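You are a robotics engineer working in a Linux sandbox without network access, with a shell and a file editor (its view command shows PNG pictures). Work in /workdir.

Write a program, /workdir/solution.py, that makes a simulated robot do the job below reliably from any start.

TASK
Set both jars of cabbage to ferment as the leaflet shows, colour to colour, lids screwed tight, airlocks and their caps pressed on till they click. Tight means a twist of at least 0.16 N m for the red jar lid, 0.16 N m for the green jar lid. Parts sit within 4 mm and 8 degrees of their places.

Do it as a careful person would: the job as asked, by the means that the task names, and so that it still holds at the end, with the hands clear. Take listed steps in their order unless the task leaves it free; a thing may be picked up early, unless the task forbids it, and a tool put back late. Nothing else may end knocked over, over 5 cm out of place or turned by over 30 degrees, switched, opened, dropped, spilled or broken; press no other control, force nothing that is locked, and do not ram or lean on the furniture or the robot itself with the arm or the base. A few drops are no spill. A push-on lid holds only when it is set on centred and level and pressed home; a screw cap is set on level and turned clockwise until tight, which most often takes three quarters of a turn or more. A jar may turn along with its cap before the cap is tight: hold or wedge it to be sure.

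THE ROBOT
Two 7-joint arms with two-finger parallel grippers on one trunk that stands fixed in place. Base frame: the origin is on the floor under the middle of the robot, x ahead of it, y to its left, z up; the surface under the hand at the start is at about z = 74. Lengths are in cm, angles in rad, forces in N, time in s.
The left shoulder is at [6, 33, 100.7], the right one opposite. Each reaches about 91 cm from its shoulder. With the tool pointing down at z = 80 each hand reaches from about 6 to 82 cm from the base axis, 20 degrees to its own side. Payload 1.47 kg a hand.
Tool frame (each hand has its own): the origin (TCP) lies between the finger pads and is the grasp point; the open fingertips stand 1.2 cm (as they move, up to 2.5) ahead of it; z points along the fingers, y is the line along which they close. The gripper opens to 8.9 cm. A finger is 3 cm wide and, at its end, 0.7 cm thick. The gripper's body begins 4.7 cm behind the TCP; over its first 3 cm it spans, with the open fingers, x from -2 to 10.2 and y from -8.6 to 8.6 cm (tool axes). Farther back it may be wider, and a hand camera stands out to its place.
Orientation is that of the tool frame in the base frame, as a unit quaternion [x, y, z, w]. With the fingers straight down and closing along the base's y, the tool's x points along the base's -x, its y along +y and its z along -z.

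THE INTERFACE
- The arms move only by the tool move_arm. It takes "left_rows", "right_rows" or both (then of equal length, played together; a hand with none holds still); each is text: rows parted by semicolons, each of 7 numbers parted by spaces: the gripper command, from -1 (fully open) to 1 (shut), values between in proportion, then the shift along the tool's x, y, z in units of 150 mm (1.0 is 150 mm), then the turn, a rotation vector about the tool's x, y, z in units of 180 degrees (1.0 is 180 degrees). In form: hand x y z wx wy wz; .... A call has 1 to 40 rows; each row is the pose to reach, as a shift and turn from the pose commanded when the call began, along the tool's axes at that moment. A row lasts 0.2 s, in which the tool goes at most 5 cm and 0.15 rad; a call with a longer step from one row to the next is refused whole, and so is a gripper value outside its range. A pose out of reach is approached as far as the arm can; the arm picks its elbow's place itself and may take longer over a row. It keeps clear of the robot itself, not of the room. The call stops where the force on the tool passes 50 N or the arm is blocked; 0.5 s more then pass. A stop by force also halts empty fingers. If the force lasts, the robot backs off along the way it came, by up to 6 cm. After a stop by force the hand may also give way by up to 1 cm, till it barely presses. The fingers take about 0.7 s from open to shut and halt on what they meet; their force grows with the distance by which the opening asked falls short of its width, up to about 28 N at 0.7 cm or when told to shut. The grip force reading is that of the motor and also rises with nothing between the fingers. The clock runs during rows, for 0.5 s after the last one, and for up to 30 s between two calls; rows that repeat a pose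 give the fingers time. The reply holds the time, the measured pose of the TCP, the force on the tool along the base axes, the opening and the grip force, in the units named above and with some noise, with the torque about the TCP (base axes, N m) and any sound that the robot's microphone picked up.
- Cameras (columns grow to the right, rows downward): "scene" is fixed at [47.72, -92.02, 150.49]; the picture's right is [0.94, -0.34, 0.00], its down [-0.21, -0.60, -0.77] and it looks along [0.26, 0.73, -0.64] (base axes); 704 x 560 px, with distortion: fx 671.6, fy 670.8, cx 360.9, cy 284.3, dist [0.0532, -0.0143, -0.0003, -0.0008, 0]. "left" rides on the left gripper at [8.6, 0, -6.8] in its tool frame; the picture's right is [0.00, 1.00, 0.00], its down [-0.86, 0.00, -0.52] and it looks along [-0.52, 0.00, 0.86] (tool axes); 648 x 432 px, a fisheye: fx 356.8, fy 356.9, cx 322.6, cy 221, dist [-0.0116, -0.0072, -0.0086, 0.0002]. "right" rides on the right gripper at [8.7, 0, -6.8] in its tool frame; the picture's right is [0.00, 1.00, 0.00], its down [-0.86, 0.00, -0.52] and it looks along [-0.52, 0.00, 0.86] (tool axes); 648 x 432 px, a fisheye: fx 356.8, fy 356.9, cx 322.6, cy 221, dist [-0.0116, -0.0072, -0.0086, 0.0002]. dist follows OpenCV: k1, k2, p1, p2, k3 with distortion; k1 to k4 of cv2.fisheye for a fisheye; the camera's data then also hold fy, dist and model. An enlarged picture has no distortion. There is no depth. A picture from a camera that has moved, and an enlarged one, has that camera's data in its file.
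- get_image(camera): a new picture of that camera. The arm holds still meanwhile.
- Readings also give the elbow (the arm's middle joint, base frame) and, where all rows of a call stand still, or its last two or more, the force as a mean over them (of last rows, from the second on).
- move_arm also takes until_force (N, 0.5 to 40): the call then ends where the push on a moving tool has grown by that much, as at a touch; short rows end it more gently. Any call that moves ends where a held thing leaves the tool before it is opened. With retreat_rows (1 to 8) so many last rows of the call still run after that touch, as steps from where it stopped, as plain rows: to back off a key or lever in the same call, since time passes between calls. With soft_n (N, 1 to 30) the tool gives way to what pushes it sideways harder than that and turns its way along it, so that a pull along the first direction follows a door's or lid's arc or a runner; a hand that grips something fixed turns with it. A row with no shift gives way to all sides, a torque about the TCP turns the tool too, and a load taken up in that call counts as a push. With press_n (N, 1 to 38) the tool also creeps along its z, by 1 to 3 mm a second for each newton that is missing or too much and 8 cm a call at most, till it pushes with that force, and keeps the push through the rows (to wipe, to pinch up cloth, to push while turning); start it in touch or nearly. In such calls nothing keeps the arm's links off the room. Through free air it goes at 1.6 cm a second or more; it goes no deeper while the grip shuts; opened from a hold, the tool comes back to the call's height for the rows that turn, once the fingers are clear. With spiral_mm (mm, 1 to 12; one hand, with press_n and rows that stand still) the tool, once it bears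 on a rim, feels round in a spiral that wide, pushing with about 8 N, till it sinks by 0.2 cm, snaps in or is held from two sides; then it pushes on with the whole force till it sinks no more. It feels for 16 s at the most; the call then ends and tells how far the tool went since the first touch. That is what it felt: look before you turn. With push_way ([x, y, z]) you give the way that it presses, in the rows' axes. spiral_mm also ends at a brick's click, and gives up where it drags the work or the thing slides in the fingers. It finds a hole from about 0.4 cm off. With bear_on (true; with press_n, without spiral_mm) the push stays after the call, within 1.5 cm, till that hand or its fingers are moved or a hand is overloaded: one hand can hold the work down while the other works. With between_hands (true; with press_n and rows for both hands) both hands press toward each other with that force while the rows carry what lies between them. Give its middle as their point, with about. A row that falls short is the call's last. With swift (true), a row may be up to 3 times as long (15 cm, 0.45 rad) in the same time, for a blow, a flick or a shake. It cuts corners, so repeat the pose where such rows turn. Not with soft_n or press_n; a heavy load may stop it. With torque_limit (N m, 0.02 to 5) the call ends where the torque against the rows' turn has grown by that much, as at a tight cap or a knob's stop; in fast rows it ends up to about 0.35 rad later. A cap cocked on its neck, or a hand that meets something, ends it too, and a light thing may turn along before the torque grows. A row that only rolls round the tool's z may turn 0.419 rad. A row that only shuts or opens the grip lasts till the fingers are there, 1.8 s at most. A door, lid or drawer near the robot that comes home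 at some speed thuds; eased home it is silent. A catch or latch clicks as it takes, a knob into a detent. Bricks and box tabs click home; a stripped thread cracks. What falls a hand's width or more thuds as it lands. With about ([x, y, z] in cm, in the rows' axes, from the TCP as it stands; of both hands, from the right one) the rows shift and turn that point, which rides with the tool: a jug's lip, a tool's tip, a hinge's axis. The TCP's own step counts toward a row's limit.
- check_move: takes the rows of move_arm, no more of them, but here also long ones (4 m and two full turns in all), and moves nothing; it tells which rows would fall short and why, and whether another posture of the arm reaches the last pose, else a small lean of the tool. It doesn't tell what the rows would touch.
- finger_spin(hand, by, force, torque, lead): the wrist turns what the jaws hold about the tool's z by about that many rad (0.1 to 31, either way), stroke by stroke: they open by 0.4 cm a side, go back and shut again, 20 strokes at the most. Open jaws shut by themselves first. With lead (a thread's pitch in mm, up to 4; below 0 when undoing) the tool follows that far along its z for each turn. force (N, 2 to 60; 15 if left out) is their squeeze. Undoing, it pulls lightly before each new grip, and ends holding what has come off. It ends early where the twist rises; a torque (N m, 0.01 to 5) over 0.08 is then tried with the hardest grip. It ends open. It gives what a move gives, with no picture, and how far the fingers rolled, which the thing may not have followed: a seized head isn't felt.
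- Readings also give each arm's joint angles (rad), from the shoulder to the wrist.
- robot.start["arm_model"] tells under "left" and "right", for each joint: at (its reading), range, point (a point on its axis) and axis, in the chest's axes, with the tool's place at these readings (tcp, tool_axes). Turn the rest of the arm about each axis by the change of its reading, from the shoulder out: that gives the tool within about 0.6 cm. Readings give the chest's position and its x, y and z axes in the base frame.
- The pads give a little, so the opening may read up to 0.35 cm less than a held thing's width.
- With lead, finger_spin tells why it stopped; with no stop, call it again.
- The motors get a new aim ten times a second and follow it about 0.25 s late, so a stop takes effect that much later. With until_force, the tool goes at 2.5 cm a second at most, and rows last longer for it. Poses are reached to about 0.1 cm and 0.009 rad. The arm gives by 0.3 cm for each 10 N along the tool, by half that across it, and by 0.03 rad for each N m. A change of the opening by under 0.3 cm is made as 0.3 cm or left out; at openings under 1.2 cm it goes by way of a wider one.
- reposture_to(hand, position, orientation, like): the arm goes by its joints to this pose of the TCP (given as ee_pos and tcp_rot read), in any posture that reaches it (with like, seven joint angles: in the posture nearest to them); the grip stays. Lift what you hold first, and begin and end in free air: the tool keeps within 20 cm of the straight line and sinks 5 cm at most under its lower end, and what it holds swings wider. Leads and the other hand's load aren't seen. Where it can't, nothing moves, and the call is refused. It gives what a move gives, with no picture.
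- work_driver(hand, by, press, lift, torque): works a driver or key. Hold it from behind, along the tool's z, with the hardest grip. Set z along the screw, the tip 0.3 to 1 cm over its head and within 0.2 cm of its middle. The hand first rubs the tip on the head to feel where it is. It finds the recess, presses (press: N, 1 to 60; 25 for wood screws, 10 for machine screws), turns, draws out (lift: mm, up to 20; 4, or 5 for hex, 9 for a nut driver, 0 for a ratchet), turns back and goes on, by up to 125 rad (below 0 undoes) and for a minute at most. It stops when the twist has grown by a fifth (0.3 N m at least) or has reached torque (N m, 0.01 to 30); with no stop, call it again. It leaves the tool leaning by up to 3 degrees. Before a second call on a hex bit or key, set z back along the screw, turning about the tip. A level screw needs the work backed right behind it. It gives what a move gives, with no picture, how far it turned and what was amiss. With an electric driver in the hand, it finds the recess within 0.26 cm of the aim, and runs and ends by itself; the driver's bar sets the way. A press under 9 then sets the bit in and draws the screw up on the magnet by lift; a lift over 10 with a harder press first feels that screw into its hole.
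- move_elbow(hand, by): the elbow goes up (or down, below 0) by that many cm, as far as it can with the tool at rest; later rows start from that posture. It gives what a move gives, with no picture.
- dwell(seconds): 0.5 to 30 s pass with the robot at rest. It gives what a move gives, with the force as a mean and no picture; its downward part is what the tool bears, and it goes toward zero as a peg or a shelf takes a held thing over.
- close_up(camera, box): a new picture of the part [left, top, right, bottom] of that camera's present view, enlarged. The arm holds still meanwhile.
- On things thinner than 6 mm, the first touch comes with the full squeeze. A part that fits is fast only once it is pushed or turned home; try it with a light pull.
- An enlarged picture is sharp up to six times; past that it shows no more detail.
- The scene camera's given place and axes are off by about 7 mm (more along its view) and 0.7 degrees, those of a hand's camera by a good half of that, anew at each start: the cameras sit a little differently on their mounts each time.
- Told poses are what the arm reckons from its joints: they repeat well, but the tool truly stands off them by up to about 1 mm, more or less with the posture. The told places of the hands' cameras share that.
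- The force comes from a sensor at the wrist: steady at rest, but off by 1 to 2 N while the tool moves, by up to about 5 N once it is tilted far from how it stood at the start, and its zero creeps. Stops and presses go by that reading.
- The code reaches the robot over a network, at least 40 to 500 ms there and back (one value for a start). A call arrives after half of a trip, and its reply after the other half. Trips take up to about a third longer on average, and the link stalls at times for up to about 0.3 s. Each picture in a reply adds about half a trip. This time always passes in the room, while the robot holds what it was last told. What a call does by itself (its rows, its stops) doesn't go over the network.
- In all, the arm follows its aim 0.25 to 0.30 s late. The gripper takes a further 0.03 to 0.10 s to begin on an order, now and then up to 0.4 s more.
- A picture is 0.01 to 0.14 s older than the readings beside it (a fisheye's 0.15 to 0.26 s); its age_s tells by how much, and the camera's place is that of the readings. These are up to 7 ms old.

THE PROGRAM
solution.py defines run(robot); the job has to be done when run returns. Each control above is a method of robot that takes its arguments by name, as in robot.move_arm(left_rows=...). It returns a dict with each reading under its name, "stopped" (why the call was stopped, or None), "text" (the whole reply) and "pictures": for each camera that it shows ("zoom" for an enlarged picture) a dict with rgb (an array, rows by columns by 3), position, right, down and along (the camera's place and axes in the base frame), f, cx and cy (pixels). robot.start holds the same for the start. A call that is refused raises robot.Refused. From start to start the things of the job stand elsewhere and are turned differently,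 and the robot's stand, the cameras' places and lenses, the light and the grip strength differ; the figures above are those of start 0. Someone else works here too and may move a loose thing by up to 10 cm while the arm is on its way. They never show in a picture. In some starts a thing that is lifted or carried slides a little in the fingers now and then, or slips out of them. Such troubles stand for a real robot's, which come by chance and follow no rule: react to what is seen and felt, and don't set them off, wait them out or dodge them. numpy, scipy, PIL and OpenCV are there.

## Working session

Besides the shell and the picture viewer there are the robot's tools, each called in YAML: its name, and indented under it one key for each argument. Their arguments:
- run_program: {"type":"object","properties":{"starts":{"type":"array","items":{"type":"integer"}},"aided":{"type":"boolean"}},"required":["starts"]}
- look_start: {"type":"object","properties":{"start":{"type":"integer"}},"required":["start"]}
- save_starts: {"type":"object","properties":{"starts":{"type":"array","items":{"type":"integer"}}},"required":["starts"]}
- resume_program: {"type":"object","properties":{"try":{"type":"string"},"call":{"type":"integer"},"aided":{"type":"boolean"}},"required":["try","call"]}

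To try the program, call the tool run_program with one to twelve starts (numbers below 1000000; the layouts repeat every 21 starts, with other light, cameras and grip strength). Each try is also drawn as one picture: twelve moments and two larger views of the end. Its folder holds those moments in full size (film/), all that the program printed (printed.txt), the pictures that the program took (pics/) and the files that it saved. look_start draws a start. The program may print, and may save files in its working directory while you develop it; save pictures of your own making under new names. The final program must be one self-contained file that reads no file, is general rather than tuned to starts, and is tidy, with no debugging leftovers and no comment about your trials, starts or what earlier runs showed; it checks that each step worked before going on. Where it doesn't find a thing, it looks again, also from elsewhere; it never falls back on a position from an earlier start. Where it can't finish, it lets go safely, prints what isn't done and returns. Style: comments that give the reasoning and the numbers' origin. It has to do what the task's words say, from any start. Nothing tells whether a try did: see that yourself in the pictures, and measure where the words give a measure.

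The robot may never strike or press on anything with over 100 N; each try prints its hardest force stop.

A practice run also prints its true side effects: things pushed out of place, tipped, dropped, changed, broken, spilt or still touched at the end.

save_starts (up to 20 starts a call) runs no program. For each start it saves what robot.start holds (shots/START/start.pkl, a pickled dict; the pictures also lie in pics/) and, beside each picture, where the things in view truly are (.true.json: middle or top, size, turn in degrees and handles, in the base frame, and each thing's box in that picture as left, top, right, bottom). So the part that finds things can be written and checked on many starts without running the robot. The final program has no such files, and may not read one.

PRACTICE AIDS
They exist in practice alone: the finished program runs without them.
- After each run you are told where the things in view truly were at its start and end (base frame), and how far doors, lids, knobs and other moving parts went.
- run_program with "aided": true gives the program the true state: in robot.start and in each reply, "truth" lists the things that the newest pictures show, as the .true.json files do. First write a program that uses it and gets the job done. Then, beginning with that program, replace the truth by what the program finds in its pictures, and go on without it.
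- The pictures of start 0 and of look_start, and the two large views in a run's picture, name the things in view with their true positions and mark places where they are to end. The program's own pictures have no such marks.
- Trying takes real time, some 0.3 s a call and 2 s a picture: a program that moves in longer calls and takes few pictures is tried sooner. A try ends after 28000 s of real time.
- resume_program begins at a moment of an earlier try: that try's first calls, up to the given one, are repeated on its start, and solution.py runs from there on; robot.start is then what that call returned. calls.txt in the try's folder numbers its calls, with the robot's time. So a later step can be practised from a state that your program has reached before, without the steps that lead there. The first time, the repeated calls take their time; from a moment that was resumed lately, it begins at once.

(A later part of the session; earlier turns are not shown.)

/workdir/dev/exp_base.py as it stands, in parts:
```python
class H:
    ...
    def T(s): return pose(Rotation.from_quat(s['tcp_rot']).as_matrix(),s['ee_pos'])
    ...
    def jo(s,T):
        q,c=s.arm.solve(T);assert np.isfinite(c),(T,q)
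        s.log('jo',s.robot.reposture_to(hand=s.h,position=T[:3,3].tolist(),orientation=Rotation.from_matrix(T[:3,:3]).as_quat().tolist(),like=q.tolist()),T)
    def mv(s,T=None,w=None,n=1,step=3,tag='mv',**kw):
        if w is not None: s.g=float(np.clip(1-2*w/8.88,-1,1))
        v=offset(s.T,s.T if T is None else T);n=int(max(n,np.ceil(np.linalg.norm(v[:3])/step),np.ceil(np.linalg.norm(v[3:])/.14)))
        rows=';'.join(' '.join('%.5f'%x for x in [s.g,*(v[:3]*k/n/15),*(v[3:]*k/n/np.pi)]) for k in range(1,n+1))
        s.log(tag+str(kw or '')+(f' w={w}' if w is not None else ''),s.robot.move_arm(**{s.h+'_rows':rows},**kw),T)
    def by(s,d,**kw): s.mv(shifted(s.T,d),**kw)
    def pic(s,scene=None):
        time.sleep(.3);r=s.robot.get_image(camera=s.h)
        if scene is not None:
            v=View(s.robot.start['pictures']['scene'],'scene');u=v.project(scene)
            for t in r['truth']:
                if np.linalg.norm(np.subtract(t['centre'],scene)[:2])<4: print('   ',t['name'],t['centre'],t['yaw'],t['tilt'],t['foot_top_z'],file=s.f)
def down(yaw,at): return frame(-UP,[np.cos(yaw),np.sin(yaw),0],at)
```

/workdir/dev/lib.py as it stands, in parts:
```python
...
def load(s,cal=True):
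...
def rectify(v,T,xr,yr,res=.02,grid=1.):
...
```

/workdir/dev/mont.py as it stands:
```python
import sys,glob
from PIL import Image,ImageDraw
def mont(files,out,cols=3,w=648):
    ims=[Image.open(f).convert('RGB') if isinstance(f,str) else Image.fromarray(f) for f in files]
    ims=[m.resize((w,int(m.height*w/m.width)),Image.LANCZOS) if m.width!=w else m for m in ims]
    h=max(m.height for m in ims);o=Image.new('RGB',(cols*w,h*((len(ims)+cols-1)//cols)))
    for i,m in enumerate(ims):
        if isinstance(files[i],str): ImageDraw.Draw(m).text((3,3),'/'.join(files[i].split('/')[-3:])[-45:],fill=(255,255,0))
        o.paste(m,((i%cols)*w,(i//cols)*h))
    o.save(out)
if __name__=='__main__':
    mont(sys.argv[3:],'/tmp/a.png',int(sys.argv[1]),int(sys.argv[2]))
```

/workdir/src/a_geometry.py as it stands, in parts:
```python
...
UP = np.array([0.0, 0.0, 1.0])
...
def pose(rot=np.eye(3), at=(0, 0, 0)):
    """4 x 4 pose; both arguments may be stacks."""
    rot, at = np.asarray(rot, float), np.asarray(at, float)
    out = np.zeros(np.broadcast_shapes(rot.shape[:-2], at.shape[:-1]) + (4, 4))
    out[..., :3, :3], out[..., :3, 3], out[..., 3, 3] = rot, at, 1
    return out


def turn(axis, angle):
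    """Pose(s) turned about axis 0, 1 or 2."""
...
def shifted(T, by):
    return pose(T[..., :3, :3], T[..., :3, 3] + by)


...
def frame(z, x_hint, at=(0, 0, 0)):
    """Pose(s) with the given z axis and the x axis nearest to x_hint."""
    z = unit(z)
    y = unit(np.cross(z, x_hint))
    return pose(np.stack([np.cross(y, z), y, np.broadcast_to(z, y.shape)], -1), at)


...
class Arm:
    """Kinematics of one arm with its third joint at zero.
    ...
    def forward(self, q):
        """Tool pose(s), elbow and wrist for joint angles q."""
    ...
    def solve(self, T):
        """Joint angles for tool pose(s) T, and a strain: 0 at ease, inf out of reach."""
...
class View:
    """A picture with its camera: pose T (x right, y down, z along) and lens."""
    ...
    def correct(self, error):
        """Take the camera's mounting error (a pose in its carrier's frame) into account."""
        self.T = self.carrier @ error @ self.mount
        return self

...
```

resume_program:
  try: "008_start18"
  call: 33
  aided: true

```text
start 18: the program crashed; ended at 121 s after 18 calls; force stops 0; side effects: kraut red lid is still touched; picture: runs/009_start18/film.png
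truly, at the start (base frame, cm): jar stand middle [65.8, -4.5, 75.6], turned -110.0 degrees; red cabbage jar middle [67.8, 45.9, 80.8], turned -31.0 degrees; glass weight middle [51.1, -4.7, 75.5], turned 109.0 degrees; airlock float middle [64.2, 28.9, 77.5], turned -91.0 degrees; white cabbage jar middle [90.3, -42.7, 77.5], turned -92.0 degrees; glass weight middle [45.1, -24.8, 75.5], turned -60.0 degrees; airlock float middle [64.7, -34.5, 77.5], turned -91.0 degrees; red jar lid middle [54.4, -30.5, 76.9], turned 100.0 degrees; red airlock middle [72.3, 35.8, 78.1], turned -91.0 degrees; red airlock cap middle [70.6, -31.8, 76.3], turned -162.0 degrees; green jar lid middle [48.5, 8.5, 75.3], turned 17.0 degrees; green airlock middle [65.9, -49.2, 75.6], turned -83.0 degrees; green airlock cap middle [69.7, 25.4, 76.3], turned 21.0 degrees; fermenting set right board middle [63.7, -34.5, 74.8], turned -91.0 degrees; fermenting set left board middle [63.2, 28.9, 74.8], turned -91.0 degrees
truly, at the end (base frame, cm): jar stand middle [65.8, -4.3, 75.6], turned -111.0 degrees; red cabbage jar middle [67.9, 1.5, 82.0], turned -20.0 degrees; glass weight middle [67.9, 1.5, 87.0], turned -177.0 degrees; airlock float middle [64.2, 28.9, 77.5], turned -91.0 degrees; white cabbage jar middle [90.3, -42.7, 77.5], turned -92.0 degrees; glass weight middle [45.1, -24.8, 75.5], turned -60.0 degrees; airlock float middle [64.7, -34.5, 77.5], turned -91.0 degrees; red jar lid middle [68.0, 1.6, 90.1], turned -173.0 degrees; red airlock middle [72.3, 35.8, 78.1], turned -91.0 degrees; red airlock cap middle [70.6, -31.8, 76.3], turned -162.0 degrees; green jar lid middle [48.5, 8.5, 75.3], turned 17.0 degrees; green airlock middle [65.9, -49.2, 75.6], turned -83.0 degrees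; green airlock cap middle [69.7, 25.4, 76.3], turned 21.0 degrees; fermenting set leaflet middle [93.8, -4.2, 87.3], turned -80.0 degrees; fermenting set left board middle [63.2, 28.9, 74.8], turned -91.0 degrees; fermenting set right board middle [63.7, -34.5, 74.8], turned -91.0 degrees
Traceback (most recent call last):
  File "solution.py", line 227, in run
    L.mv(down(1.5,P+[0,0,19]),step=4.5);L.mv(down(1.5,P+[0,0,18]));L.mv(down(1.5,P+[0,0,14]),until_force=3);L.pic(P+[0,0,13])
                                                                                                            ~~~~~^^^^^^^^^^^^
  File "solution.py", line 212, in pic
    v=View(s.robot.start['pictures']['scene'],'scene');u=v.project(scene)
           ~~~~~~~~~~~~~~~~~~~~~~~~~^^^^^^^^^
KeyError: 'scene'
```

```bash
cd /workdir && tail -3 runs/009_start18/log.txt; tail -3 runs/009_start18/calls.txt; sed -i "/robot.start\['pictures'\]\['scene'\]/d" dev/exp_base.py; cat src/a_geometry.py dev/exp_base.py dev/exp2.py > solution.py
```

```text
118 mv | 67.96 1.38 93.05 |F 0.7 -0.6 -0.8 |Mz 0.0 w 5.84 
119 mv | 68.00 1.39 91.97 |F 0.7 -0.1 0.0 |Mz 0.0 w 5.84 
120 mv{'until_force': 3} | 68.06 1.34 91.08 |F 0.6 0.1 0.6 |Mz 0.0 w 5.84 {'stopped': 'the force on the tool changed by as much as w'}
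49 118.9 s move_arm
50 120.4 s move_arm
51 120.9 s get_image
```

resume_program:
  try: "008_start18"
  call: 33
  aided: true

```text
start 18: the program ran to its end; ended at 231 s after 72 calls; force stops 0; side effects: none; picture: runs/010_start18/film.png
truly, at the start (base frame, cm): jar stand middle [65.8, -4.5, 75.6], turned -110.0 degrees; red cabbage jar middle [67.8, 45.9, 80.8], turned -31.0 degrees; glass weight middle [51.1, -4.7, 75.5], turned 109.0 degrees; airlock float middle [64.2, 28.9, 77.5], turned -91.0 degrees; white cabbage jar middle [90.3, -42.7, 77.5], turned -92.0 degrees; glass weight middle [45.1, -24.8, 75.5], turned -60.0 degrees; airlock float middle [64.7, -34.5, 77.5], turned -91.0 degrees; red jar lid middle [54.4, -30.5, 76.9], turned 100.0 degrees; red airlock middle [72.3, 35.8, 78.1], turned -91.0 degrees; red airlock cap middle [70.6, -31.8, 76.3], turned -162.0 degrees; green jar lid middle [48.5, 8.5, 75.3], turned 17.0 degrees; green airlock middle [65.9, -49.2, 75.6], turned -83.0 degrees; green airlock cap middle [69.7, 25.4, 76.3], turned 21.0 degrees; fermenting set right board middle [63.7, -34.5, 74.8], turned -91.0 degrees; fermenting set left board middle [63.2, 28.9, 74.8], turned -91.0 degrees
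truly, at the end (base frame, cm): jar stand middle [65.1, -3.8, 75.6], turned -119.0 degrees; red cabbage jar middle [68.1, 1.6, 82.0], turned -28.0 degrees; glass weight middle [68.2, 1.6, 87.0], turned 176.0 degrees; airlock float middle [68.0, -4.5, 78.2], turned -80.0 degrees; white cabbage jar middle [90.3, -42.7, 77.5], turned -92.0 degrees; glass weight middle [45.1, -24.8, 75.5], turned -60.0 degrees; airlock float middle [64.7, -34.5, 77.5], turned -91.0 degrees; red jar lid middle [68.1, 1.6, 88.8], turned 166.0 degrees; red airlock middle [68.1, 1.6, 92.6], turned 18.0 degrees; red airlock cap middle [70.6, -31.8, 76.3], turned -162.0 degrees; green jar lid middle [48.5, 8.5, 75.3], turned 17.0 degrees; green airlock middle [65.9, -49.2, 75.6], turned -83.0 degrees; green airlock cap middle [68.1, 1.5, 95.7], turned -10.0 degrees; fermenting set leaflet middle [93.8, -4.2, 87.3], turned -80.0 degrees; fermenting set left board middle [63.2, 28.8, 74.8], turned -91.0 degrees; fermenting set right board middle [63.7, -34.5, 74.8], turned -91.0 degrees
```

```bash
cd /workdir; tail -n +15 runs/010_start18/log.txt | sed "s/, 'push_way[^}]*//"
```

```text
118 mv | 67.96 1.38 93.05 |F 0.7 -0.6 -0.8 |Mz 0.0 w 5.84 
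119 mv | 68.00 1.39 91.97 |F 0.7 -0.1 0.0 |Mz 0.0 w 5.84 
120 mv{'until_force': 3} | 68.06 1.34 91.08 |F 0.6 0.1 0.6 |Mz 0.0 w 5.84 {'stopped': 'the force on the tool changed by as much as w'}
    red cabbage jar [67.9, 1.5, 82.0] -20.0 0 [75.2, 88.9]
    glass weight [67.9, 1.5, 87.0] -177.0 0 [85.5, 88.6]
    red jar lid [68.0, 1.6, 90.1] -173.0 0 [88.7, 91.4]
123 mv{'press_n': 5, 'torque_limit': 0.25} | 67.94 1.44 90.13 |F -2.5 1.1 5.4 |Mz 0.02 w 5.84 
126 mv{'press_n': 5, 'torque_limit': 0.25} | 67.95 1.50 90.04 |F -2.4 2.4 4.3 |Mz 0.03 w 5.84 
128 mv{'press_n': 5, 'torque_limit': 0.25} | 68.05 1.58 89.98 |F -0.9 1.7 5.0 |Mz 0.03 w 5.84 
130 mv{'press_n': 5, 'torque_limit': 0.25} | 68.10 1.57 89.88 |F 1.0 0.4 4.1 |Mz 0.02 w 5.84 
    red cabbage jar [68.0, 1.5, 82.1] -23.0 1 [75.2, 89.0]
    glass weight [67.9, 1.5, 87.1] 180.0 1 [85.5, 88.7]
    red jar lid [67.9, 1.5, 89.0] -65.0 1 [87.6, 90.3]
154 spin | 68.13 1.51 89.80 |F 0.1 0.0 -0.4 |Mz -0.01 w 7.36 {'stopped': ' the torque asked for', 'fingers rolled': 2.007, 'strokes': 3}
155 mv w=8.88 | 68.13 1.51 89.80 |F 0.1 0.0 -0.4 |Mz -0.01 w 8.83 
156 mv | 68.14 1.53 94.30 |F 0.6 -0.2 -0.3 |Mz -0.01 w 8.83 
    red cabbage jar [68.0, 1.8, 82.0] -30.0 0 [75.2, 88.9]
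    glass weight [68.0, 1.7, 87.0] 173.0 0 [85.5, 88.6]
    red jar lid [68.0, 1.8, 88.8] 155.0 0 [87.5, 90.1]
159 mv | 61.96 14.95 98.06 |F 0.2 0.4 -0.5 |Mz -0.01 w 8.83 
161 mv w=5 | 71.68 35.97 98.03 |F 0.4 0.2 -0.2 |Mz 0.0 w 5.04 
163 mv | 71.56 35.60 79.95 |F 0.4 0.1 -1.0 |Mz -0.01 w 5.04 
164 mv w=0 | 71.55 35.61 79.98 |F 0.6 0.8 -0.2 |Mz 0.01 w 3.2 
167 mv | 71.56 35.57 97.96 |F 0.5 0.2 -0.2 |Mz -0.02 w 3.2 
169 mv | 67.37 1.68 98.12 |F 0.6 -0.9 -0.8 |Mz 0.06 w 3.2 
170 mv | 67.39 1.72 96.28 |F 0.4 -0.3 -0.1 |Mz 0.01 w 3.2 
    red cabbage jar [68.0, 1.8, 82.0] -30.0 0 [75.2, 88.9]
    glass weight [68.0, 1.7, 87.0] 173.0 0 [85.5, 88.6]
    red jar lid [68.0, 1.8, 88.8] 155.0 0 [87.5, 90.1]
    red airlock [68.1, 1.4, 94.4] -116.0 0 [90.8, 98.0]
172 mv{'until_force': 3} | 67.42 1.70 95.51 |F 0.6 -0.4 -0.1 |Mz 0.01 w 3.2 {'stopped': 'the force on the tool changed by as much as w'}
174 mv{'press_n': 8} | 67.43 1.69 95.51 |F -1.5 0.7 8.2 |Mz 0.01 w 3.2 
176 mv{'press_n': 15} | 67.47 1.66 95.51 |F -2.4 1.0 14.8 |Mz 0.03 w 3.2 
178 mv{'press_n': 22} | 67.62 1.60 95.53 |F -3.2 1.6 22.1 |Mz 0.0 w 3.2 
180 mv{'press_n': 30} | 67.71 1.54 95.56 |F -4.1 1.9 30.4 |Mz -0.01 w 3.2 
182 mv{'press_n': 38} | 67.66 1.48 94.50 |F -3.2 1.4 31.0 |Mz 0.01 w 3.2 
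    red cabbage jar [68.1, 1.7, 82.0] -29.0 0 [75.2, 88.9]
    glass weight [68.2, 1.6, 87.0] 174.0 0 [85.5, 88.6]
    red jar lid [68.1, 1.7, 88.8] 155.0 0 [87.5, 90.1]
    red airlock [68.6, 1.0, 93.7] -117.0 8 [89.9, 97.4]
183 mv w=5 | 67.36 1.78 91.91 |F -1.5 1.4 8.2 |Mz -0.02 w 5.09 
185 mv | 63.35 3.87 98.21 |F 0.3 -0.2 -0.2 |Mz 0.01 w 4.99 
    red cabbage jar [68.0, 1.8, 82.0] -29.0 0 [75.2, 88.9]
    glass weight [68.0, 1.8, 87.0] 173.0 0 [85.5, 88.6]
    red jar lid [68.0, 1.8, 88.8] 156.0 0 [87.5, 90.1]
    red airlock [66.6, 2.7, 92.6] -171.0 32 [88.4, 96.8]
187 mv w=4 | 63.36 28.86 104.01 |F 0.5 -0.2 -0.6 |Mz 0.01 w 4.0 
190 mv | 63.37 28.83 80.26 |F 0.6 -0.3 0.0 |Mz 0.02 w 4.0 
191 mv w=0 | 63.35 28.85 80.27 |F 0.5 -0.3 0.1 |Mz 0.02 w 2.16 
193 mv | 63.32 28.87 103.93 |F 0.5 -0.4 -0.2 |Mz 0.03 w 2.16 
196 mv | 67.24 1.88 103.32 |F 0.5 0.0 -0.4 |Mz -0.02 w 2.16 
198 mv | 67.22 1.70 101.86 |F 0.4 -0.1 -0.2 |Mz -0.01 w 2.16 
    red cabbage jar [68.0, 1.8, 82.0] -29.0 0 [75.2, 88.9]
    glass weight [68.0, 1.8, 87.0] 173.0 0 [85.5, 88.6]
    airlock float [67.9, 1.4, 99.1] -117.0 0 [97.2, 101.1]
    red jar lid [68.0, 1.8, 88.8] 156.0 0 [87.5, 90.1]
    red airlock [66.6, 2.7, 92.6] -171.0 32 [88.4, 96.8]
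201 mv{'until_force': 3} | 67.21 1.75 97.40 |F 1.2 -0.9 0.9 |Mz 0.01 w 2.16 {'stopped': 'the force on the tool changed by as much as w'}
202 mv w=3.2 | 67.19 1.78 97.48 |F 0.5 0.1 0.0 |Mz 0.01 w 3.2 {'heard': 'thud'}
204 mv | 64.18 3.82 102.42 |F 0.4 -0.2 -0.4 |Mz 0.0 w 3.17 
    red cabbage jar [68.1, 1.6, 82.0] -27.0 0 [75.2, 88.9]
    glass weight [67.9, 1.7, 87.0] 177.0 0 [85.5, 88.6]
    red jar lid [68.1, 1.6, 88.8] 166.0 0 [87.5, 90.1]
    red airlock [68.1, 1.6, 92.7] 22.0 0 [89.2, 96.3]
206 mv w=5.2 | 69.70 25.38 102.10 |F 0.3 -0.7 -0.5 |Mz 0.05 w 5.15 
208 mv | 69.84 25.41 78.63 |F 0.4 -0.3 0.3 |Mz 0.02 w 5.15 
210 mv w=0 | 69.87 25.39 78.57 |F 0.5 -0.3 0.0 |Mz 0.02 w 3.81 
212 mv | 69.78 25.32 101.96 |F 1.0 -0.1 -0.6 |Mz 0.02 w 3.81 
214 mv | 67.95 1.46 101.99 |F 0.3 0.1 0.0 |Mz -0.01 w 3.81 
    red cabbage jar [68.1, 1.6, 82.0] -27.0 0 [75.2, 88.9]
    glass weight [67.9, 1.7, 87.0] 177.0 0 [85.5, 88.6]
    red jar lid [68.1, 1.6, 88.8] 166.0 0 [87.5, 90.1]
    red airlock [68.1, 1.6, 92.7] 22.0 0 [89.2, 96.3]
    green airlock cap [67.8, 1.4, 99.6] -6.0 0 [98.9, 100.4]
216 mv{'until_force': 3} | 67.98 1.34 99.22 |F 0.2 -0.5 0.6 |Mz 0.03 w 3.81 {'stopped': 'the force on the tool changed by as much as w'}
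218 mv{'press_n': 8} | 68.08 1.39 99.21 |F 0.2 0.2 7.8 |Mz 0.02 w 3.81 
220 mv{'press_n': 15} | 68.19 1.39 99.16 |F -0.2 0.7 14.6 |Mz 0.02 w 3.81 
222 mv{'press_n': 22} | 68.29 1.40 99.01 |F 0.4 1.7 20.7 |Mz 0.02 w 3.81 
224 mv{'press_n': 30} | 68.23 1.36 97.10 |F -2.0 2.9 21.8 |Mz 0.02 w 3.81 {'heard': 'snap'}
226 mv{'press_n': 38} | 68.36 1.33 95.55 |F -0.6 2.4 26.8 |Mz 0.07 w 3.76 
    red cabbage jar [68.1, 1.6, 82.0] -28.0 0 [75.2, 88.9]
    glass weight [68.2, 1.6, 87.0] 176.0 0 [85.5, 88.6]
    red jar lid [68.1, 1.6, 88.8] 166.0 0 [87.5, 90.1]
    red airlock [68.1, 1.5, 92.6] 18.0 0 [89.0, 96.2]
    green airlock cap [68.1, 1.4, 95.7] -10.0 0 [95.0, 96.5]
228 mv w=5.5 | 68.35 1.37 95.56 |F 0.2 -0.4 -0.2 |Mz 0.03 w 5.52 
230 mv | 64.98 3.30 97.69 |F 0.4 -0.5 -0.2 |Mz 0.02 w 5.52 
    red cabbage jar [68.1, 1.6, 82.0] -28.0 0 [75.2, 88.9]
    glass weight [68.2, 1.6, 87.0] 176.0 0 [85.5, 88.6]
    red jar lid [68.1, 1.6, 88.8] 166.0 0 [87.5, 90.1]
    green airlock cap [68.1, 1.5, 95.7] -10.0 0 [95.0, 96.4]
```

```bash
cd /workdir
cat > /tmp/t.py <<'E'
exec(open('dev/lib.py').read())
ims=[]
for s in (3,11,16):
    V,tr=load(s)
    ims+=[v.rgb for v in V if v.thing and 'cabbage' in v.tag]
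mont(ims,'/tmp/a.png',4,480)
E
python3 /tmp/t.py
```

```text
(no output)
```

View /tmp/a.png

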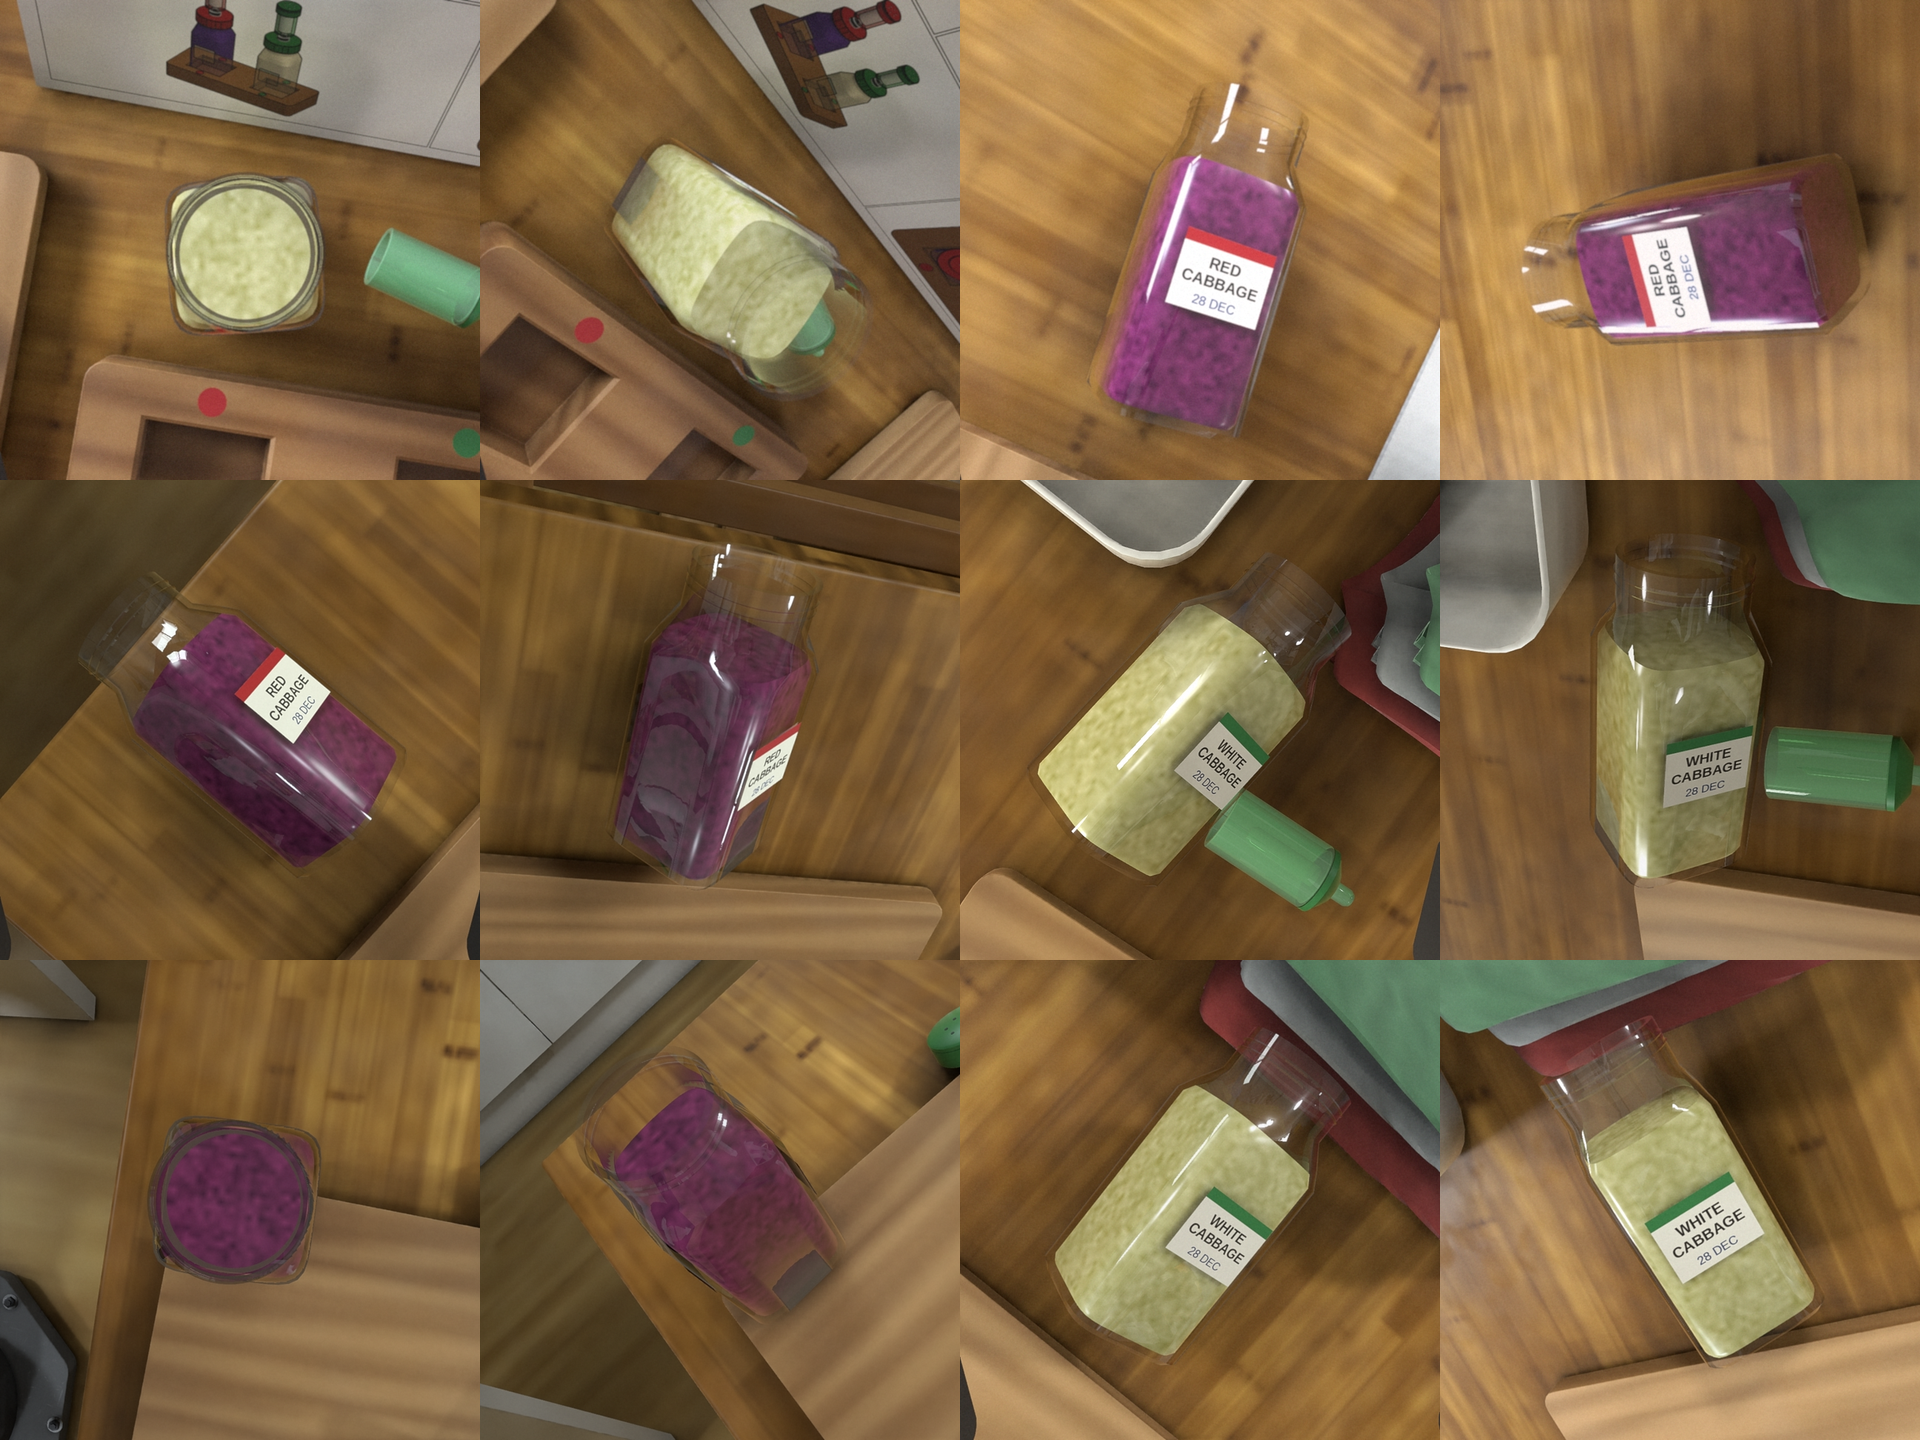

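```bash
cd /workdir && grep -n finger_spin runs/010_start18/calls.txt; cat > dev/exp3.py <<'E'

import pickle
def run(robot):
    f=open('log.txt','w');S={'r':robot.start}
    L=H(robot,'left',S,f);R=H(robot,'right',S,f);L.g=1
    P=np.array([68,1.55,74]);A=np.array
    L.mv(L.T@turn(2,.6),n=10,press_n=12,torque_limit=.2)
    L.mv(w=7.5);L.mv(L.T@turn(2,-3));L.mv(w=0)
    for k in range(2):
        L.mv(L.T@turn(2,1.2),n=30,press_n=12,torque_limit=.15)
        if S['r']['stopped']: break
    L.pic(P+[0,0,13])
    for k in range(9):
        L.mv(L.T@turn(2,.03),n=3,press_n=20);print(L['joint angles'][6],file=f)
        if k%3==2: L.pic(P+[0,0,13])
    L.mv(w=8.88);L.by([0,0,4.5]);L.pic(P+[0,0,13]);L.mv(down(-.4,[62,15,98]))
    tr=robot.get_image(camera='scene')['truth'];P=np.r_[[t for t in tr if t['name']=='red jar lid'][0]['centre'][:2],74]
    def pick(L,T,w,hi):
        L.mv(shifted(T,[0,0,hi-T[2,3]]),w=w,step=4.5);L.mv(T);L.mv(w=0);L.by([0,0,hi-T[2,3]])
    lean=lambda a,yaw,at: pose(at=at)@turn(2,yaw)@turn(1,-a)@down(0,[0,0,0])
    G=lambda a,yaw,at,d: lean(a,yaw,at)@pose(at=[0,0,-d])
    pick(L,G(.8,0,[72.3,35.8,74.5+4.3],.5),5,98)
    Q=P+[.2,0,0]
    L.mv(G(.8,-.45,Q+[0,0,23.5],.5),step=4.5);L.mv(G(.8,-.45,Q+[0,0,21.5],.5));L.pic(P+[0,0,16]);L.mv(G(.8,-.45,Q+[0,0,19],.5),until_force=3)
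    dn=lambda:(L.T[:3,:3].T@-UP).tolist()
    L.mv(n=3,press_n=18,push_way=dn(),spiral_mm=4);L.pic(P+[0,0,18]);L.by([0,0,.3])
    L.mv(w=5);L.by([-4,2,7]);L.pic(P+[0,0,18])
    L.mv(G(.5,-.45,P+[0,0,25],2.5)@pose(at=[1.5,0,0]),w=2.2);L.by([0,0,-4],until_force=4)
    for F in (20,30,38): L.mv(n=6,press_n=F,push_way=dn())
    L.by([0,0,3]);L.pic(P+[0,0,18])
    out=[]
    L.jo(down(0,[48,16,103]));L.mv(w=8.88);R.jo(frame([0,1,-.1],[0,0,1],[48,-12,108]))
    q=L['joint angles'];q[2]=0
    for yaw,w in((0,8.88),(np.pi/2,8.88),(np.pi/2,3.2),(-np.pi/2,3.2)):
        L.jo(down(yaw,[48,16,96]));L.mv(w=w);time.sleep(.3)
        out.append((robot.get_image(camera='right')['pictures']['right'],robot.get_image(camera='left')['pictures']['left'],R.T,L.T,w,L['joint angles']))
    pickle.dump(out,open('hand.pkl','wb'))
E
cat src/a_geometry.py dev/exp_base.py dev/exp3.py > solution.py; cat > /tmp/t.py <<'E'
exec(open('dev/lib.py').read())
st=pickle.load(open('data/18.pkl','rb'))['start'];a=Arm('right',st)
for z in([0,1,-.1],[0.3,1,-.2],[0,1,-.4]):
  print(a.solve(frame(z,[0,0,1],[48,-12,108])))
a=Arm('left',st)
for z in (94,95,96,97,98): print(z,a.solve(frame(-UP,[1,0,0],[67.9,1.2,z]))[1])
E
python3 /tmp/t.py
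```

```text
57:57 154.1 s finger_spin
(array([-0.086, -0.029, -0.   ,  2.263,  1.439,  1.577, -2.239]), array(0.645))
(array([ 0.012, -0.286, -0.   ,  2.473,  1.588,  1.215, -2.161]), array(0.714))
(array([-0.018, -0.124, -0.   ,  2.204,  1.227,  1.403, -2.055]), array(0.244))
94 inf
95 inf
96 inf
97 inf
98 inf
```

```bash
cd /workdir && cat > /tmp/t.py <<'E'
exec(open('dev/lib.py').read())
st=pickle.load(open('data/18.pkl','rb'))['start']
a=Arm('left',st);Arm.STRETCH=66
print([j for j in st['arm_model']['left']['range']])
for p in ([67.5,1.23,96.17],[67.68,1.32,96.08],[67.91,1.38,95.4],[67.85,3.97,98.65],[67.39,2.6,98.33],[68.14,1.53,94.3],[72.08,35.91,104.04],[66.67,8.2,105.46],[67.94,1.18,93.41],[68,1.4,90]):
    q,c=a.solve(frame(-UP,[1,0,0],p));T,e,w=a.forward(q);print(p,q,c,np.linalg.norm(w-a.shoulder),T[:3,3]-p)
E
python3 /tmp/t.py
```

```text
[[-3.05433, 3.05433], [-2.02458, 2.05949], [-3.05433, 3.05433], [-0.05236, 3.15905], [-3.05433, 3.05433], [-1.65806, 3.10669], [-3.05433, 3.05433]]
[67.5, 1.23, 96.17] [ 0.477  1.04  -0.     0.468 -0.     1.633  0.477] 1.66338115357699 64.84455135916893 [ 0. -0.  0.]
[67.68, 1.32, 96.08] [ 0.474  1.079 -0.     0.4   -0.     1.663  0.474] 1.7850409150511697 64.88251360404468 [-0.04   0.02  -0.015]
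[67.91, 1.38, 95.4] [ 0.472  1.09  -0.     0.4   -0.     1.652  0.472] 1.7299174329597884 64.88251360404468 [-0.008  0.004 -0.003]
[67.85, 3.97, 98.65] [ 0.439  0.988 -0.     0.49  -0.     1.664  0.439] 1.624619542044282 64.81765284430547 [ 0. -0.  0.]
[67.39, 2.6, 98.33] [ 0.46   1.026 -0.     0.428 -0.     1.687  0.46 ] 1.7074944242883758 64.87606154927286 [ 0. -0. -0.]
[68.14, 1.53, 94.3] [ 0.469  1.025 -0.     0.549 -0.     1.567  0.469] 1.4689769669945816 64.7022060507453 [ 0.  0. -0.]
[72.08, 35.91, 104.04] [-0.044  0.947 -0.     0.4   -0.     1.795 -0.044] 1.7600550272325828 64.88251360404466 [-0.035 -0.002 -0.017]
[66.67, 8.2, 105.46] [ 0.388  0.923 -0.     0.4   -0.     1.819  0.388] 1.9035844229813144 64.88251360404468 [-0.106  0.043 -0.058]
[67.94, 1.18, 93.41] [ 0.475  0.992 -0.     0.635 -0.     1.514  0.475] 1.1403441254758833 64.43744432800406 [ 0. -0.  0.]
[68, 1.4, 90] [ 0.471  0.951 -0.     0.807 -0.     1.384  0.471] 0.34753605412279015 63.554190476102534 [ 0. -0. -0.]
```

resume_program:
  try: "010_start18"
  call: 55
  aided: true

```text
start 18: the program ran to its end; ended at 231 s after 64 calls; force stops 0; side effects: none; picture: runs/011_start18/film.png
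truly, at the start (base frame, cm): jar stand middle [65.8, -4.5, 75.6], turned -110.0 degrees; red cabbage jar middle [67.8, 45.9, 80.8], turned -31.0 degrees; glass weight middle [51.1, -4.7, 75.5], turned 109.0 degrees; airlock float middle [64.2, 28.9, 77.5], turned -91.0 degrees; white cabbage jar middle [90.3, -42.7, 77.5], turned -92.0 degrees; glass weight middle [45.1, -24.8, 75.5], turned -60.0 degrees; airlock float middle [64.7, -34.5, 77.5], turned -91.0 degrees; red jar lid middle [54.4, -30.5, 76.9], turned 100.0 degrees; red airlock middle [72.3, 35.8, 78.1], turned -91.0 degrees; red airlock cap middle [70.6, -31.8, 76.3], turned -162.0 degrees; green jar lid middle [48.5, 8.5, 75.3], turned 17.0 degrees; green airlock middle [65.9, -49.2, 75.6], turned -83.0 degrees; green airlock cap middle [69.7, 25.4, 76.3], turned 21.0 degrees; fermenting set right board middle [63.7, -34.5, 74.8], turned -91.0 degrees; fermenting set left board middle [63.2, 28.9, 74.8], turned -91.0 degrees
truly, at the end (base frame, cm): jar stand middle [65.8, -4.3, 75.6], turned -111.0 degrees; red cabbage jar middle [68.0, 1.5, 82.0], turned -21.0 degrees; glass weight middle [67.9, 1.5, 87.0], turned -179.0 degrees; airlock float middle [64.2, 28.9, 77.5], turned -91.0 degrees; white cabbage jar middle [90.3, -42.7, 77.5], turned -92.0 degrees; glass weight middle [45.1, -24.8, 75.5], turned -60.0 degrees; airlock float middle [64.7, -34.5, 77.5], turned -91.0 degrees; red jar lid middle [68.0, 1.5, 88.8], turned 164.0 degrees; red airlock middle [68.0, 1.5, 92.6], turned -118.0 degrees; red airlock cap middle [70.6, -31.8, 76.3], turned -162.0 degrees; green jar lid middle [48.5, 8.5, 75.3], turned 17.0 degrees; green airlock middle [65.9, -49.2, 75.6], turned -83.0 degrees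; green airlock cap middle [69.7, 25.3, 76.3], turned 21.0 degrees; fermenting set left board middle [63.2, 28.9, 74.8], turned -91.0 degrees; fermenting set right board middle [63.7, -34.5, 74.8], turned -91.0 degrees
```

```bash
cd /workdir; cat runs/011_start18/log.txt | sed "s/, 'push_way[^}]*//"
```

```text
133 mv{'press_n': 12, 'torque_limit': 0.2} | 68.20 1.44 89.86 |F 1.1 -1.1 10.8 |Mz 0.03 w 5.84 
135 mv w=7.5 | 68.19 1.44 89.85 |F 0.4 -0.1 -0.4 |Mz 0.0 w 7.49 
140 mv | 68.02 1.38 88.90 |F 0.4 0.1 -0.2 |Mz -0.01 w 7.49 
141 mv w=0 | 68.04 1.45 88.86 |F 0.1 0.9 2.0 |Mz -0.01 w 5.92 
148 mv{'press_n': 12, 'torque_limit': 0.15} | 68.02 1.39 88.76 |F -2.6 2.4 12.0 |Mz 0.04 w 5.92 
151 mv{'press_n': 12, 'torque_limit': 0.15} | 67.99 1.41 88.74 |F 0.9 0.2 1.2 |Mz -0.04 w 5.92 {'stopped': 'the torque grew by the amount asked; the comm'}
    red cabbage jar [68.0, 1.5, 82.0] -22.0 0 [75.2, 88.9]
    glass weight [68.0, 1.4, 87.0] 180.0 0 [85.5, 88.6]
    red jar lid [68.0, 1.5, 88.8] 177.0 0 [87.5, 90.1]
153 mv{'press_n': 20} | 68.02 1.41 88.72 |F -5.4 3.1 16.6 |Mz 0.2 w 5.92 
-1.407
154 mv{'press_n': 20} | 68.05 1.39 88.71 |F -7.5 4.5 19.1 |Mz 0.22 w 5.92 
-1.436
156 mv{'press_n': 20} | 68.06 1.38 88.71 |F -6.6 3.8 18.8 |Mz 0.25 w 5.92 
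-1.464
    red cabbage jar [68.0, 1.4, 82.1] -23.0 0 [75.2, 88.9]
    glass weight [68.1, 1.4, 87.1] 180.0 0 [85.5, 88.6]
    red jar lid [68.1, 1.4, 88.8] 172.0 0 [87.5, 90.2]
157 mv{'press_n': 20} | 68.09 1.37 88.72 |F -7.7 4.7 20.9 |Mz 0.26 w 5.92 
-1.494
159 mv{'press_n': 20} | 68.06 1.39 88.71 |F -6.9 4.2 20.0 |Mz 0.28 w 5.92 
-1.522
160 mv{'press_n': 20} | 68.06 1.39 88.71 |F -7.3 4.1 19.8 |Mz 0.29 w 5.92 
-1.548
    red cabbage jar [68.0, 1.4, 82.1] -23.0 0 [75.2, 88.9]
    glass weight [68.0, 1.4, 87.1] 179.0 0 [85.5, 88.6]
    red jar lid [68.1, 1.4, 88.8] 167.0 0 [87.5, 90.2]
162 mv{'press_n': 20} | 68.06 1.39 88.70 |F -7.1 3.8 19.1 |Mz 0.29 w 5.92 
-1.58
163 mv{'press_n': 20} | 68.06 1.40 88.70 |F -7.4 3.8 19.8 |Mz 0.28 w 5.92 
-1.606
164 mv{'press_n': 20} | 68.06 1.40 88.70 |F -7.0 3.3 18.9 |Mz 0.29 w 5.92 
-1.641
    red cabbage jar [68.0, 1.5, 82.1] -24.0 0 [75.2, 88.9]
    glass weight [68.1, 1.4, 87.1] 179.0 0 [85.5, 88.6]
    red jar lid [68.1, 1.4, 88.8] 162.0 0 [87.5, 90.2]
166 mv w=8.88 | 68.12 1.36 88.70 |F 0.3 -0.1 -0.3 |Mz 0.0 w 8.88 
168 mv | 68.04 1.40 91.50 |F 0.3 0.1 -0.4 |Mz 0.0 w 8.88 
    red cabbage jar [68.0, 1.5, 82.0] -23.0 0 [75.2, 88.9]
    glass weight [68.0, 1.5, 87.0] 179.0 0 [85.5, 88.6]
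    red jar lid [68.0, 1.5, 88.8] 162.0 0 [87.5, 90.1]
172 mv | 62.01 14.95 98.04 |F 0.4 -0.1 -0.5 |Mz -0.01 w 8.88 
174 mv w=5 | 71.90 35.87 97.95 |F 0.6 -0.3 -0.5 |Mz 0.04 w 4.99 
176 mv | 71.99 35.73 79.26 |F 1.0 0.2 0.0 |Mz -0.03 w 4.99 
178 mv w=0 | 71.90 35.75 79.22 |F 0.5 0.0 -0.3 |Mz 0.01 w 3.2 
180 mv | 71.93 35.81 98.11 |F 0.3 0.1 -0.9 |Mz -0.01 w 3.2 
183 mv | 67.99 1.86 97.76 |F 0.3 -0.2 -0.6 |Mz 0.01 w 3.2 
184 mv | 67.85 1.48 95.94 |F 0.3 -0.2 -0.6 |Mz 0.01 w 3.2 
    red cabbage jar [68.0, 1.5, 82.0] -23.0 0 [75.2, 88.9]
    glass weight [68.0, 1.5, 87.0] 179.0 0 [85.5, 88.6]
    red jar lid [68.0, 1.5, 88.8] 162.0 0 [87.5, 90.1]
    red airlock [68.2, 1.3, 94.8] -117.0 0 [91.2, 98.3]
186 mv{'until_force': 3} | 67.81 1.53 94.67 |F 0.1 0.1 -0.1 |Mz 0.0 w 3.2 {'stopped': 'the force on the tool changed by as much as w'}
192 mv{'press_n': 18} | 67.63 1.51 93.88 |F 0.0 0.6 0.8 |Mz 0.01 w 3.2 {'stopped': 'it sank and bears again, or is held from two ', 'the left tool went since the first': [-0.25, 0.05, -0.85]}
    red cabbage jar [68.0, 1.4, 82.0] -23.0 0 [75.2, 88.9]
    glass weight [68.0, 1.5, 87.0] 180.0 0 [85.5, 88.6]
    red jar lid [68.0, 1.4, 88.8] 163.0 0 [87.5, 90.1]
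    red airlock [68.0, 1.4, 92.7] -117.0 0 [89.1, 96.3]
193 mv | 67.65 1.49 94.14 |F -0.2 0.3 -0.6 |Mz 0.03 w 3.2 
194 mv w=5 | 67.64 1.50 94.16 |F 0.5 -0.3 -0.2 |Mz 0.01 w 4.96 
195 mv | 63.66 3.48 101.11 |F 0.8 -0.3 0.0 |Mz 0.0 w 4.96 
    red cabbage jar [68.0, 1.4, 82.0] -23.0 0 [75.2, 88.9]
    glass weight [68.0, 1.5, 87.0] 180.0 0 [85.5, 88.6]
    red jar lid [68.0, 1.4, 88.8] 163.0 0 [87.5, 90.1]
    red airlock [68.0, 1.4, 92.7] -120.0 0 [89.2, 96.3]
197 mv w=2.2 | 68.14 1.42 101.94 |F 0.5 -0.6 0.0 |Mz 0.01 w 2.16 
199 mv{'until_force': 4} | 68.13 1.46 99.19 |F 0.3 -0.1 0.7 |Mz 0.01 w 2.16 {'stopped': 'the force on the tool changed by as much as w'}
201 mv{'press_n': 20} | 68.41 1.45 99.01 |F -0.3 1.1 17.9 |Mz 0.02 w 2.21 
204 mv{'press_n': 30} | 68.78 1.86 98.48 |F 1.6 5.7 25.4 |Mz -0.13 w 2.37 {'heard': 'snap'}
206 mv{'press_n': 38} | 69.12 1.87 98.71 |F -0.5 0.3 2.6 |Mz -0.01 w 2.91 {'stopped': 'the arm was blocked; the commanded pose is no', 'stops so far': 1}
207 mv | 69.04 1.82 99.52 |F -0.1 -0.1 -0.5 |Mz 0.02 w 2.08 {'stopped': 'the held thing left the tool; the commanded p', 'stops so far': 1}
    red cabbage jar [68.0, 1.5, 82.0] -21.0 0 [75.2, 88.9]
    glass weight [67.9, 1.5, 87.0] -179.0 0 [85.5, 88.6]
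    red jar lid [68.0, 1.5, 88.8] 164.0 0 [87.5, 90.1]
    red airlock [68.0, 1.5, 92.6] -118.0 0 [89.0, 96.1]
210 jo | 48.00 16.00 103.01 |F 0.4 -0.6 -0.3 |Mz 0.0 w 2.08 {'stops so far': 1}
211 mv w=8.88 | 48.01 15.98 103.02 |F 0.3 -0.4 0.0 |Mz 0.0 w 8.83 {'stops so far': 1}
214 jo | 48.04 -11.98 107.99 |F 2.1 -2.6 -1.1 |Mz 0.39 w 7.95 {'stops so far': 1}
216 jo | 47.99 15.96 96.00 |F 0.3 -0.4 -0.1 |Mz 0.01 w 8.83 {'stops so far': 1}
216 mv w=8.88 | 47.98 15.97 96.01 |F 0.3 -0.2 -0.1 |Mz 0.0 w 8.83 {'stops so far': 1}
220 jo | 48.01 16.01 96.02 |F 0.3 -0.3 0.1 |Mz 0.0 w 8.83 {'stops so far': 1}
221 mv w=8.88 | 48.01 16.00 96.01 |F 0.4 -0.3 -0.1 |Mz 0.0 w 8.83 {'stops so far': 1}
222 jo | 48.01 16.00 96.02 |F 0.4 -0.3 0.0 |Mz 0.0 w 8.83 {'stops so far': 1}
224 mv w=3.2 | 48.01 16.00 96.02 |F 0.3 -0.3 -0.1 |Mz 0.0 w 3.23 {'stops so far': 1}
229 jo | 48.01 15.94 96.03 |F 0.4 -0.1 -0.2 |Mz 0.0 w 3.23 {'stops so far': 1}
230 mv w=3.2 | 48.01 15.94 96.03 |F 0.4 -0.1 -0.2 |Mz 0.0 w 3.23 {'stops so far': 1}
```

```bash
cd /workdir
cat > /tmp/t.py <<'E'
exec(open('dev/lib.py').read())
V,tr=load(18);E=pickle.load(open('data/18.cal','rb'))
out=pickle.load(open('runs/011_start18/hand.pkl','rb'));ims=[]
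for k,(pr,pl,TR,TL,w,q) in enumerate(out):
    v=View(pr,'right',TR).correct(E['right'])
    T=frame([0,-1,0],[1,0,0],TL[:3,3])
    ims.append(rectify(v,T,(-14,14),(-4,32),res=.06,grid=2.))
mont(ims,'/tmp/a.png',4,467)
E
python3 /tmp/t.py
```

```text
(no output)
```

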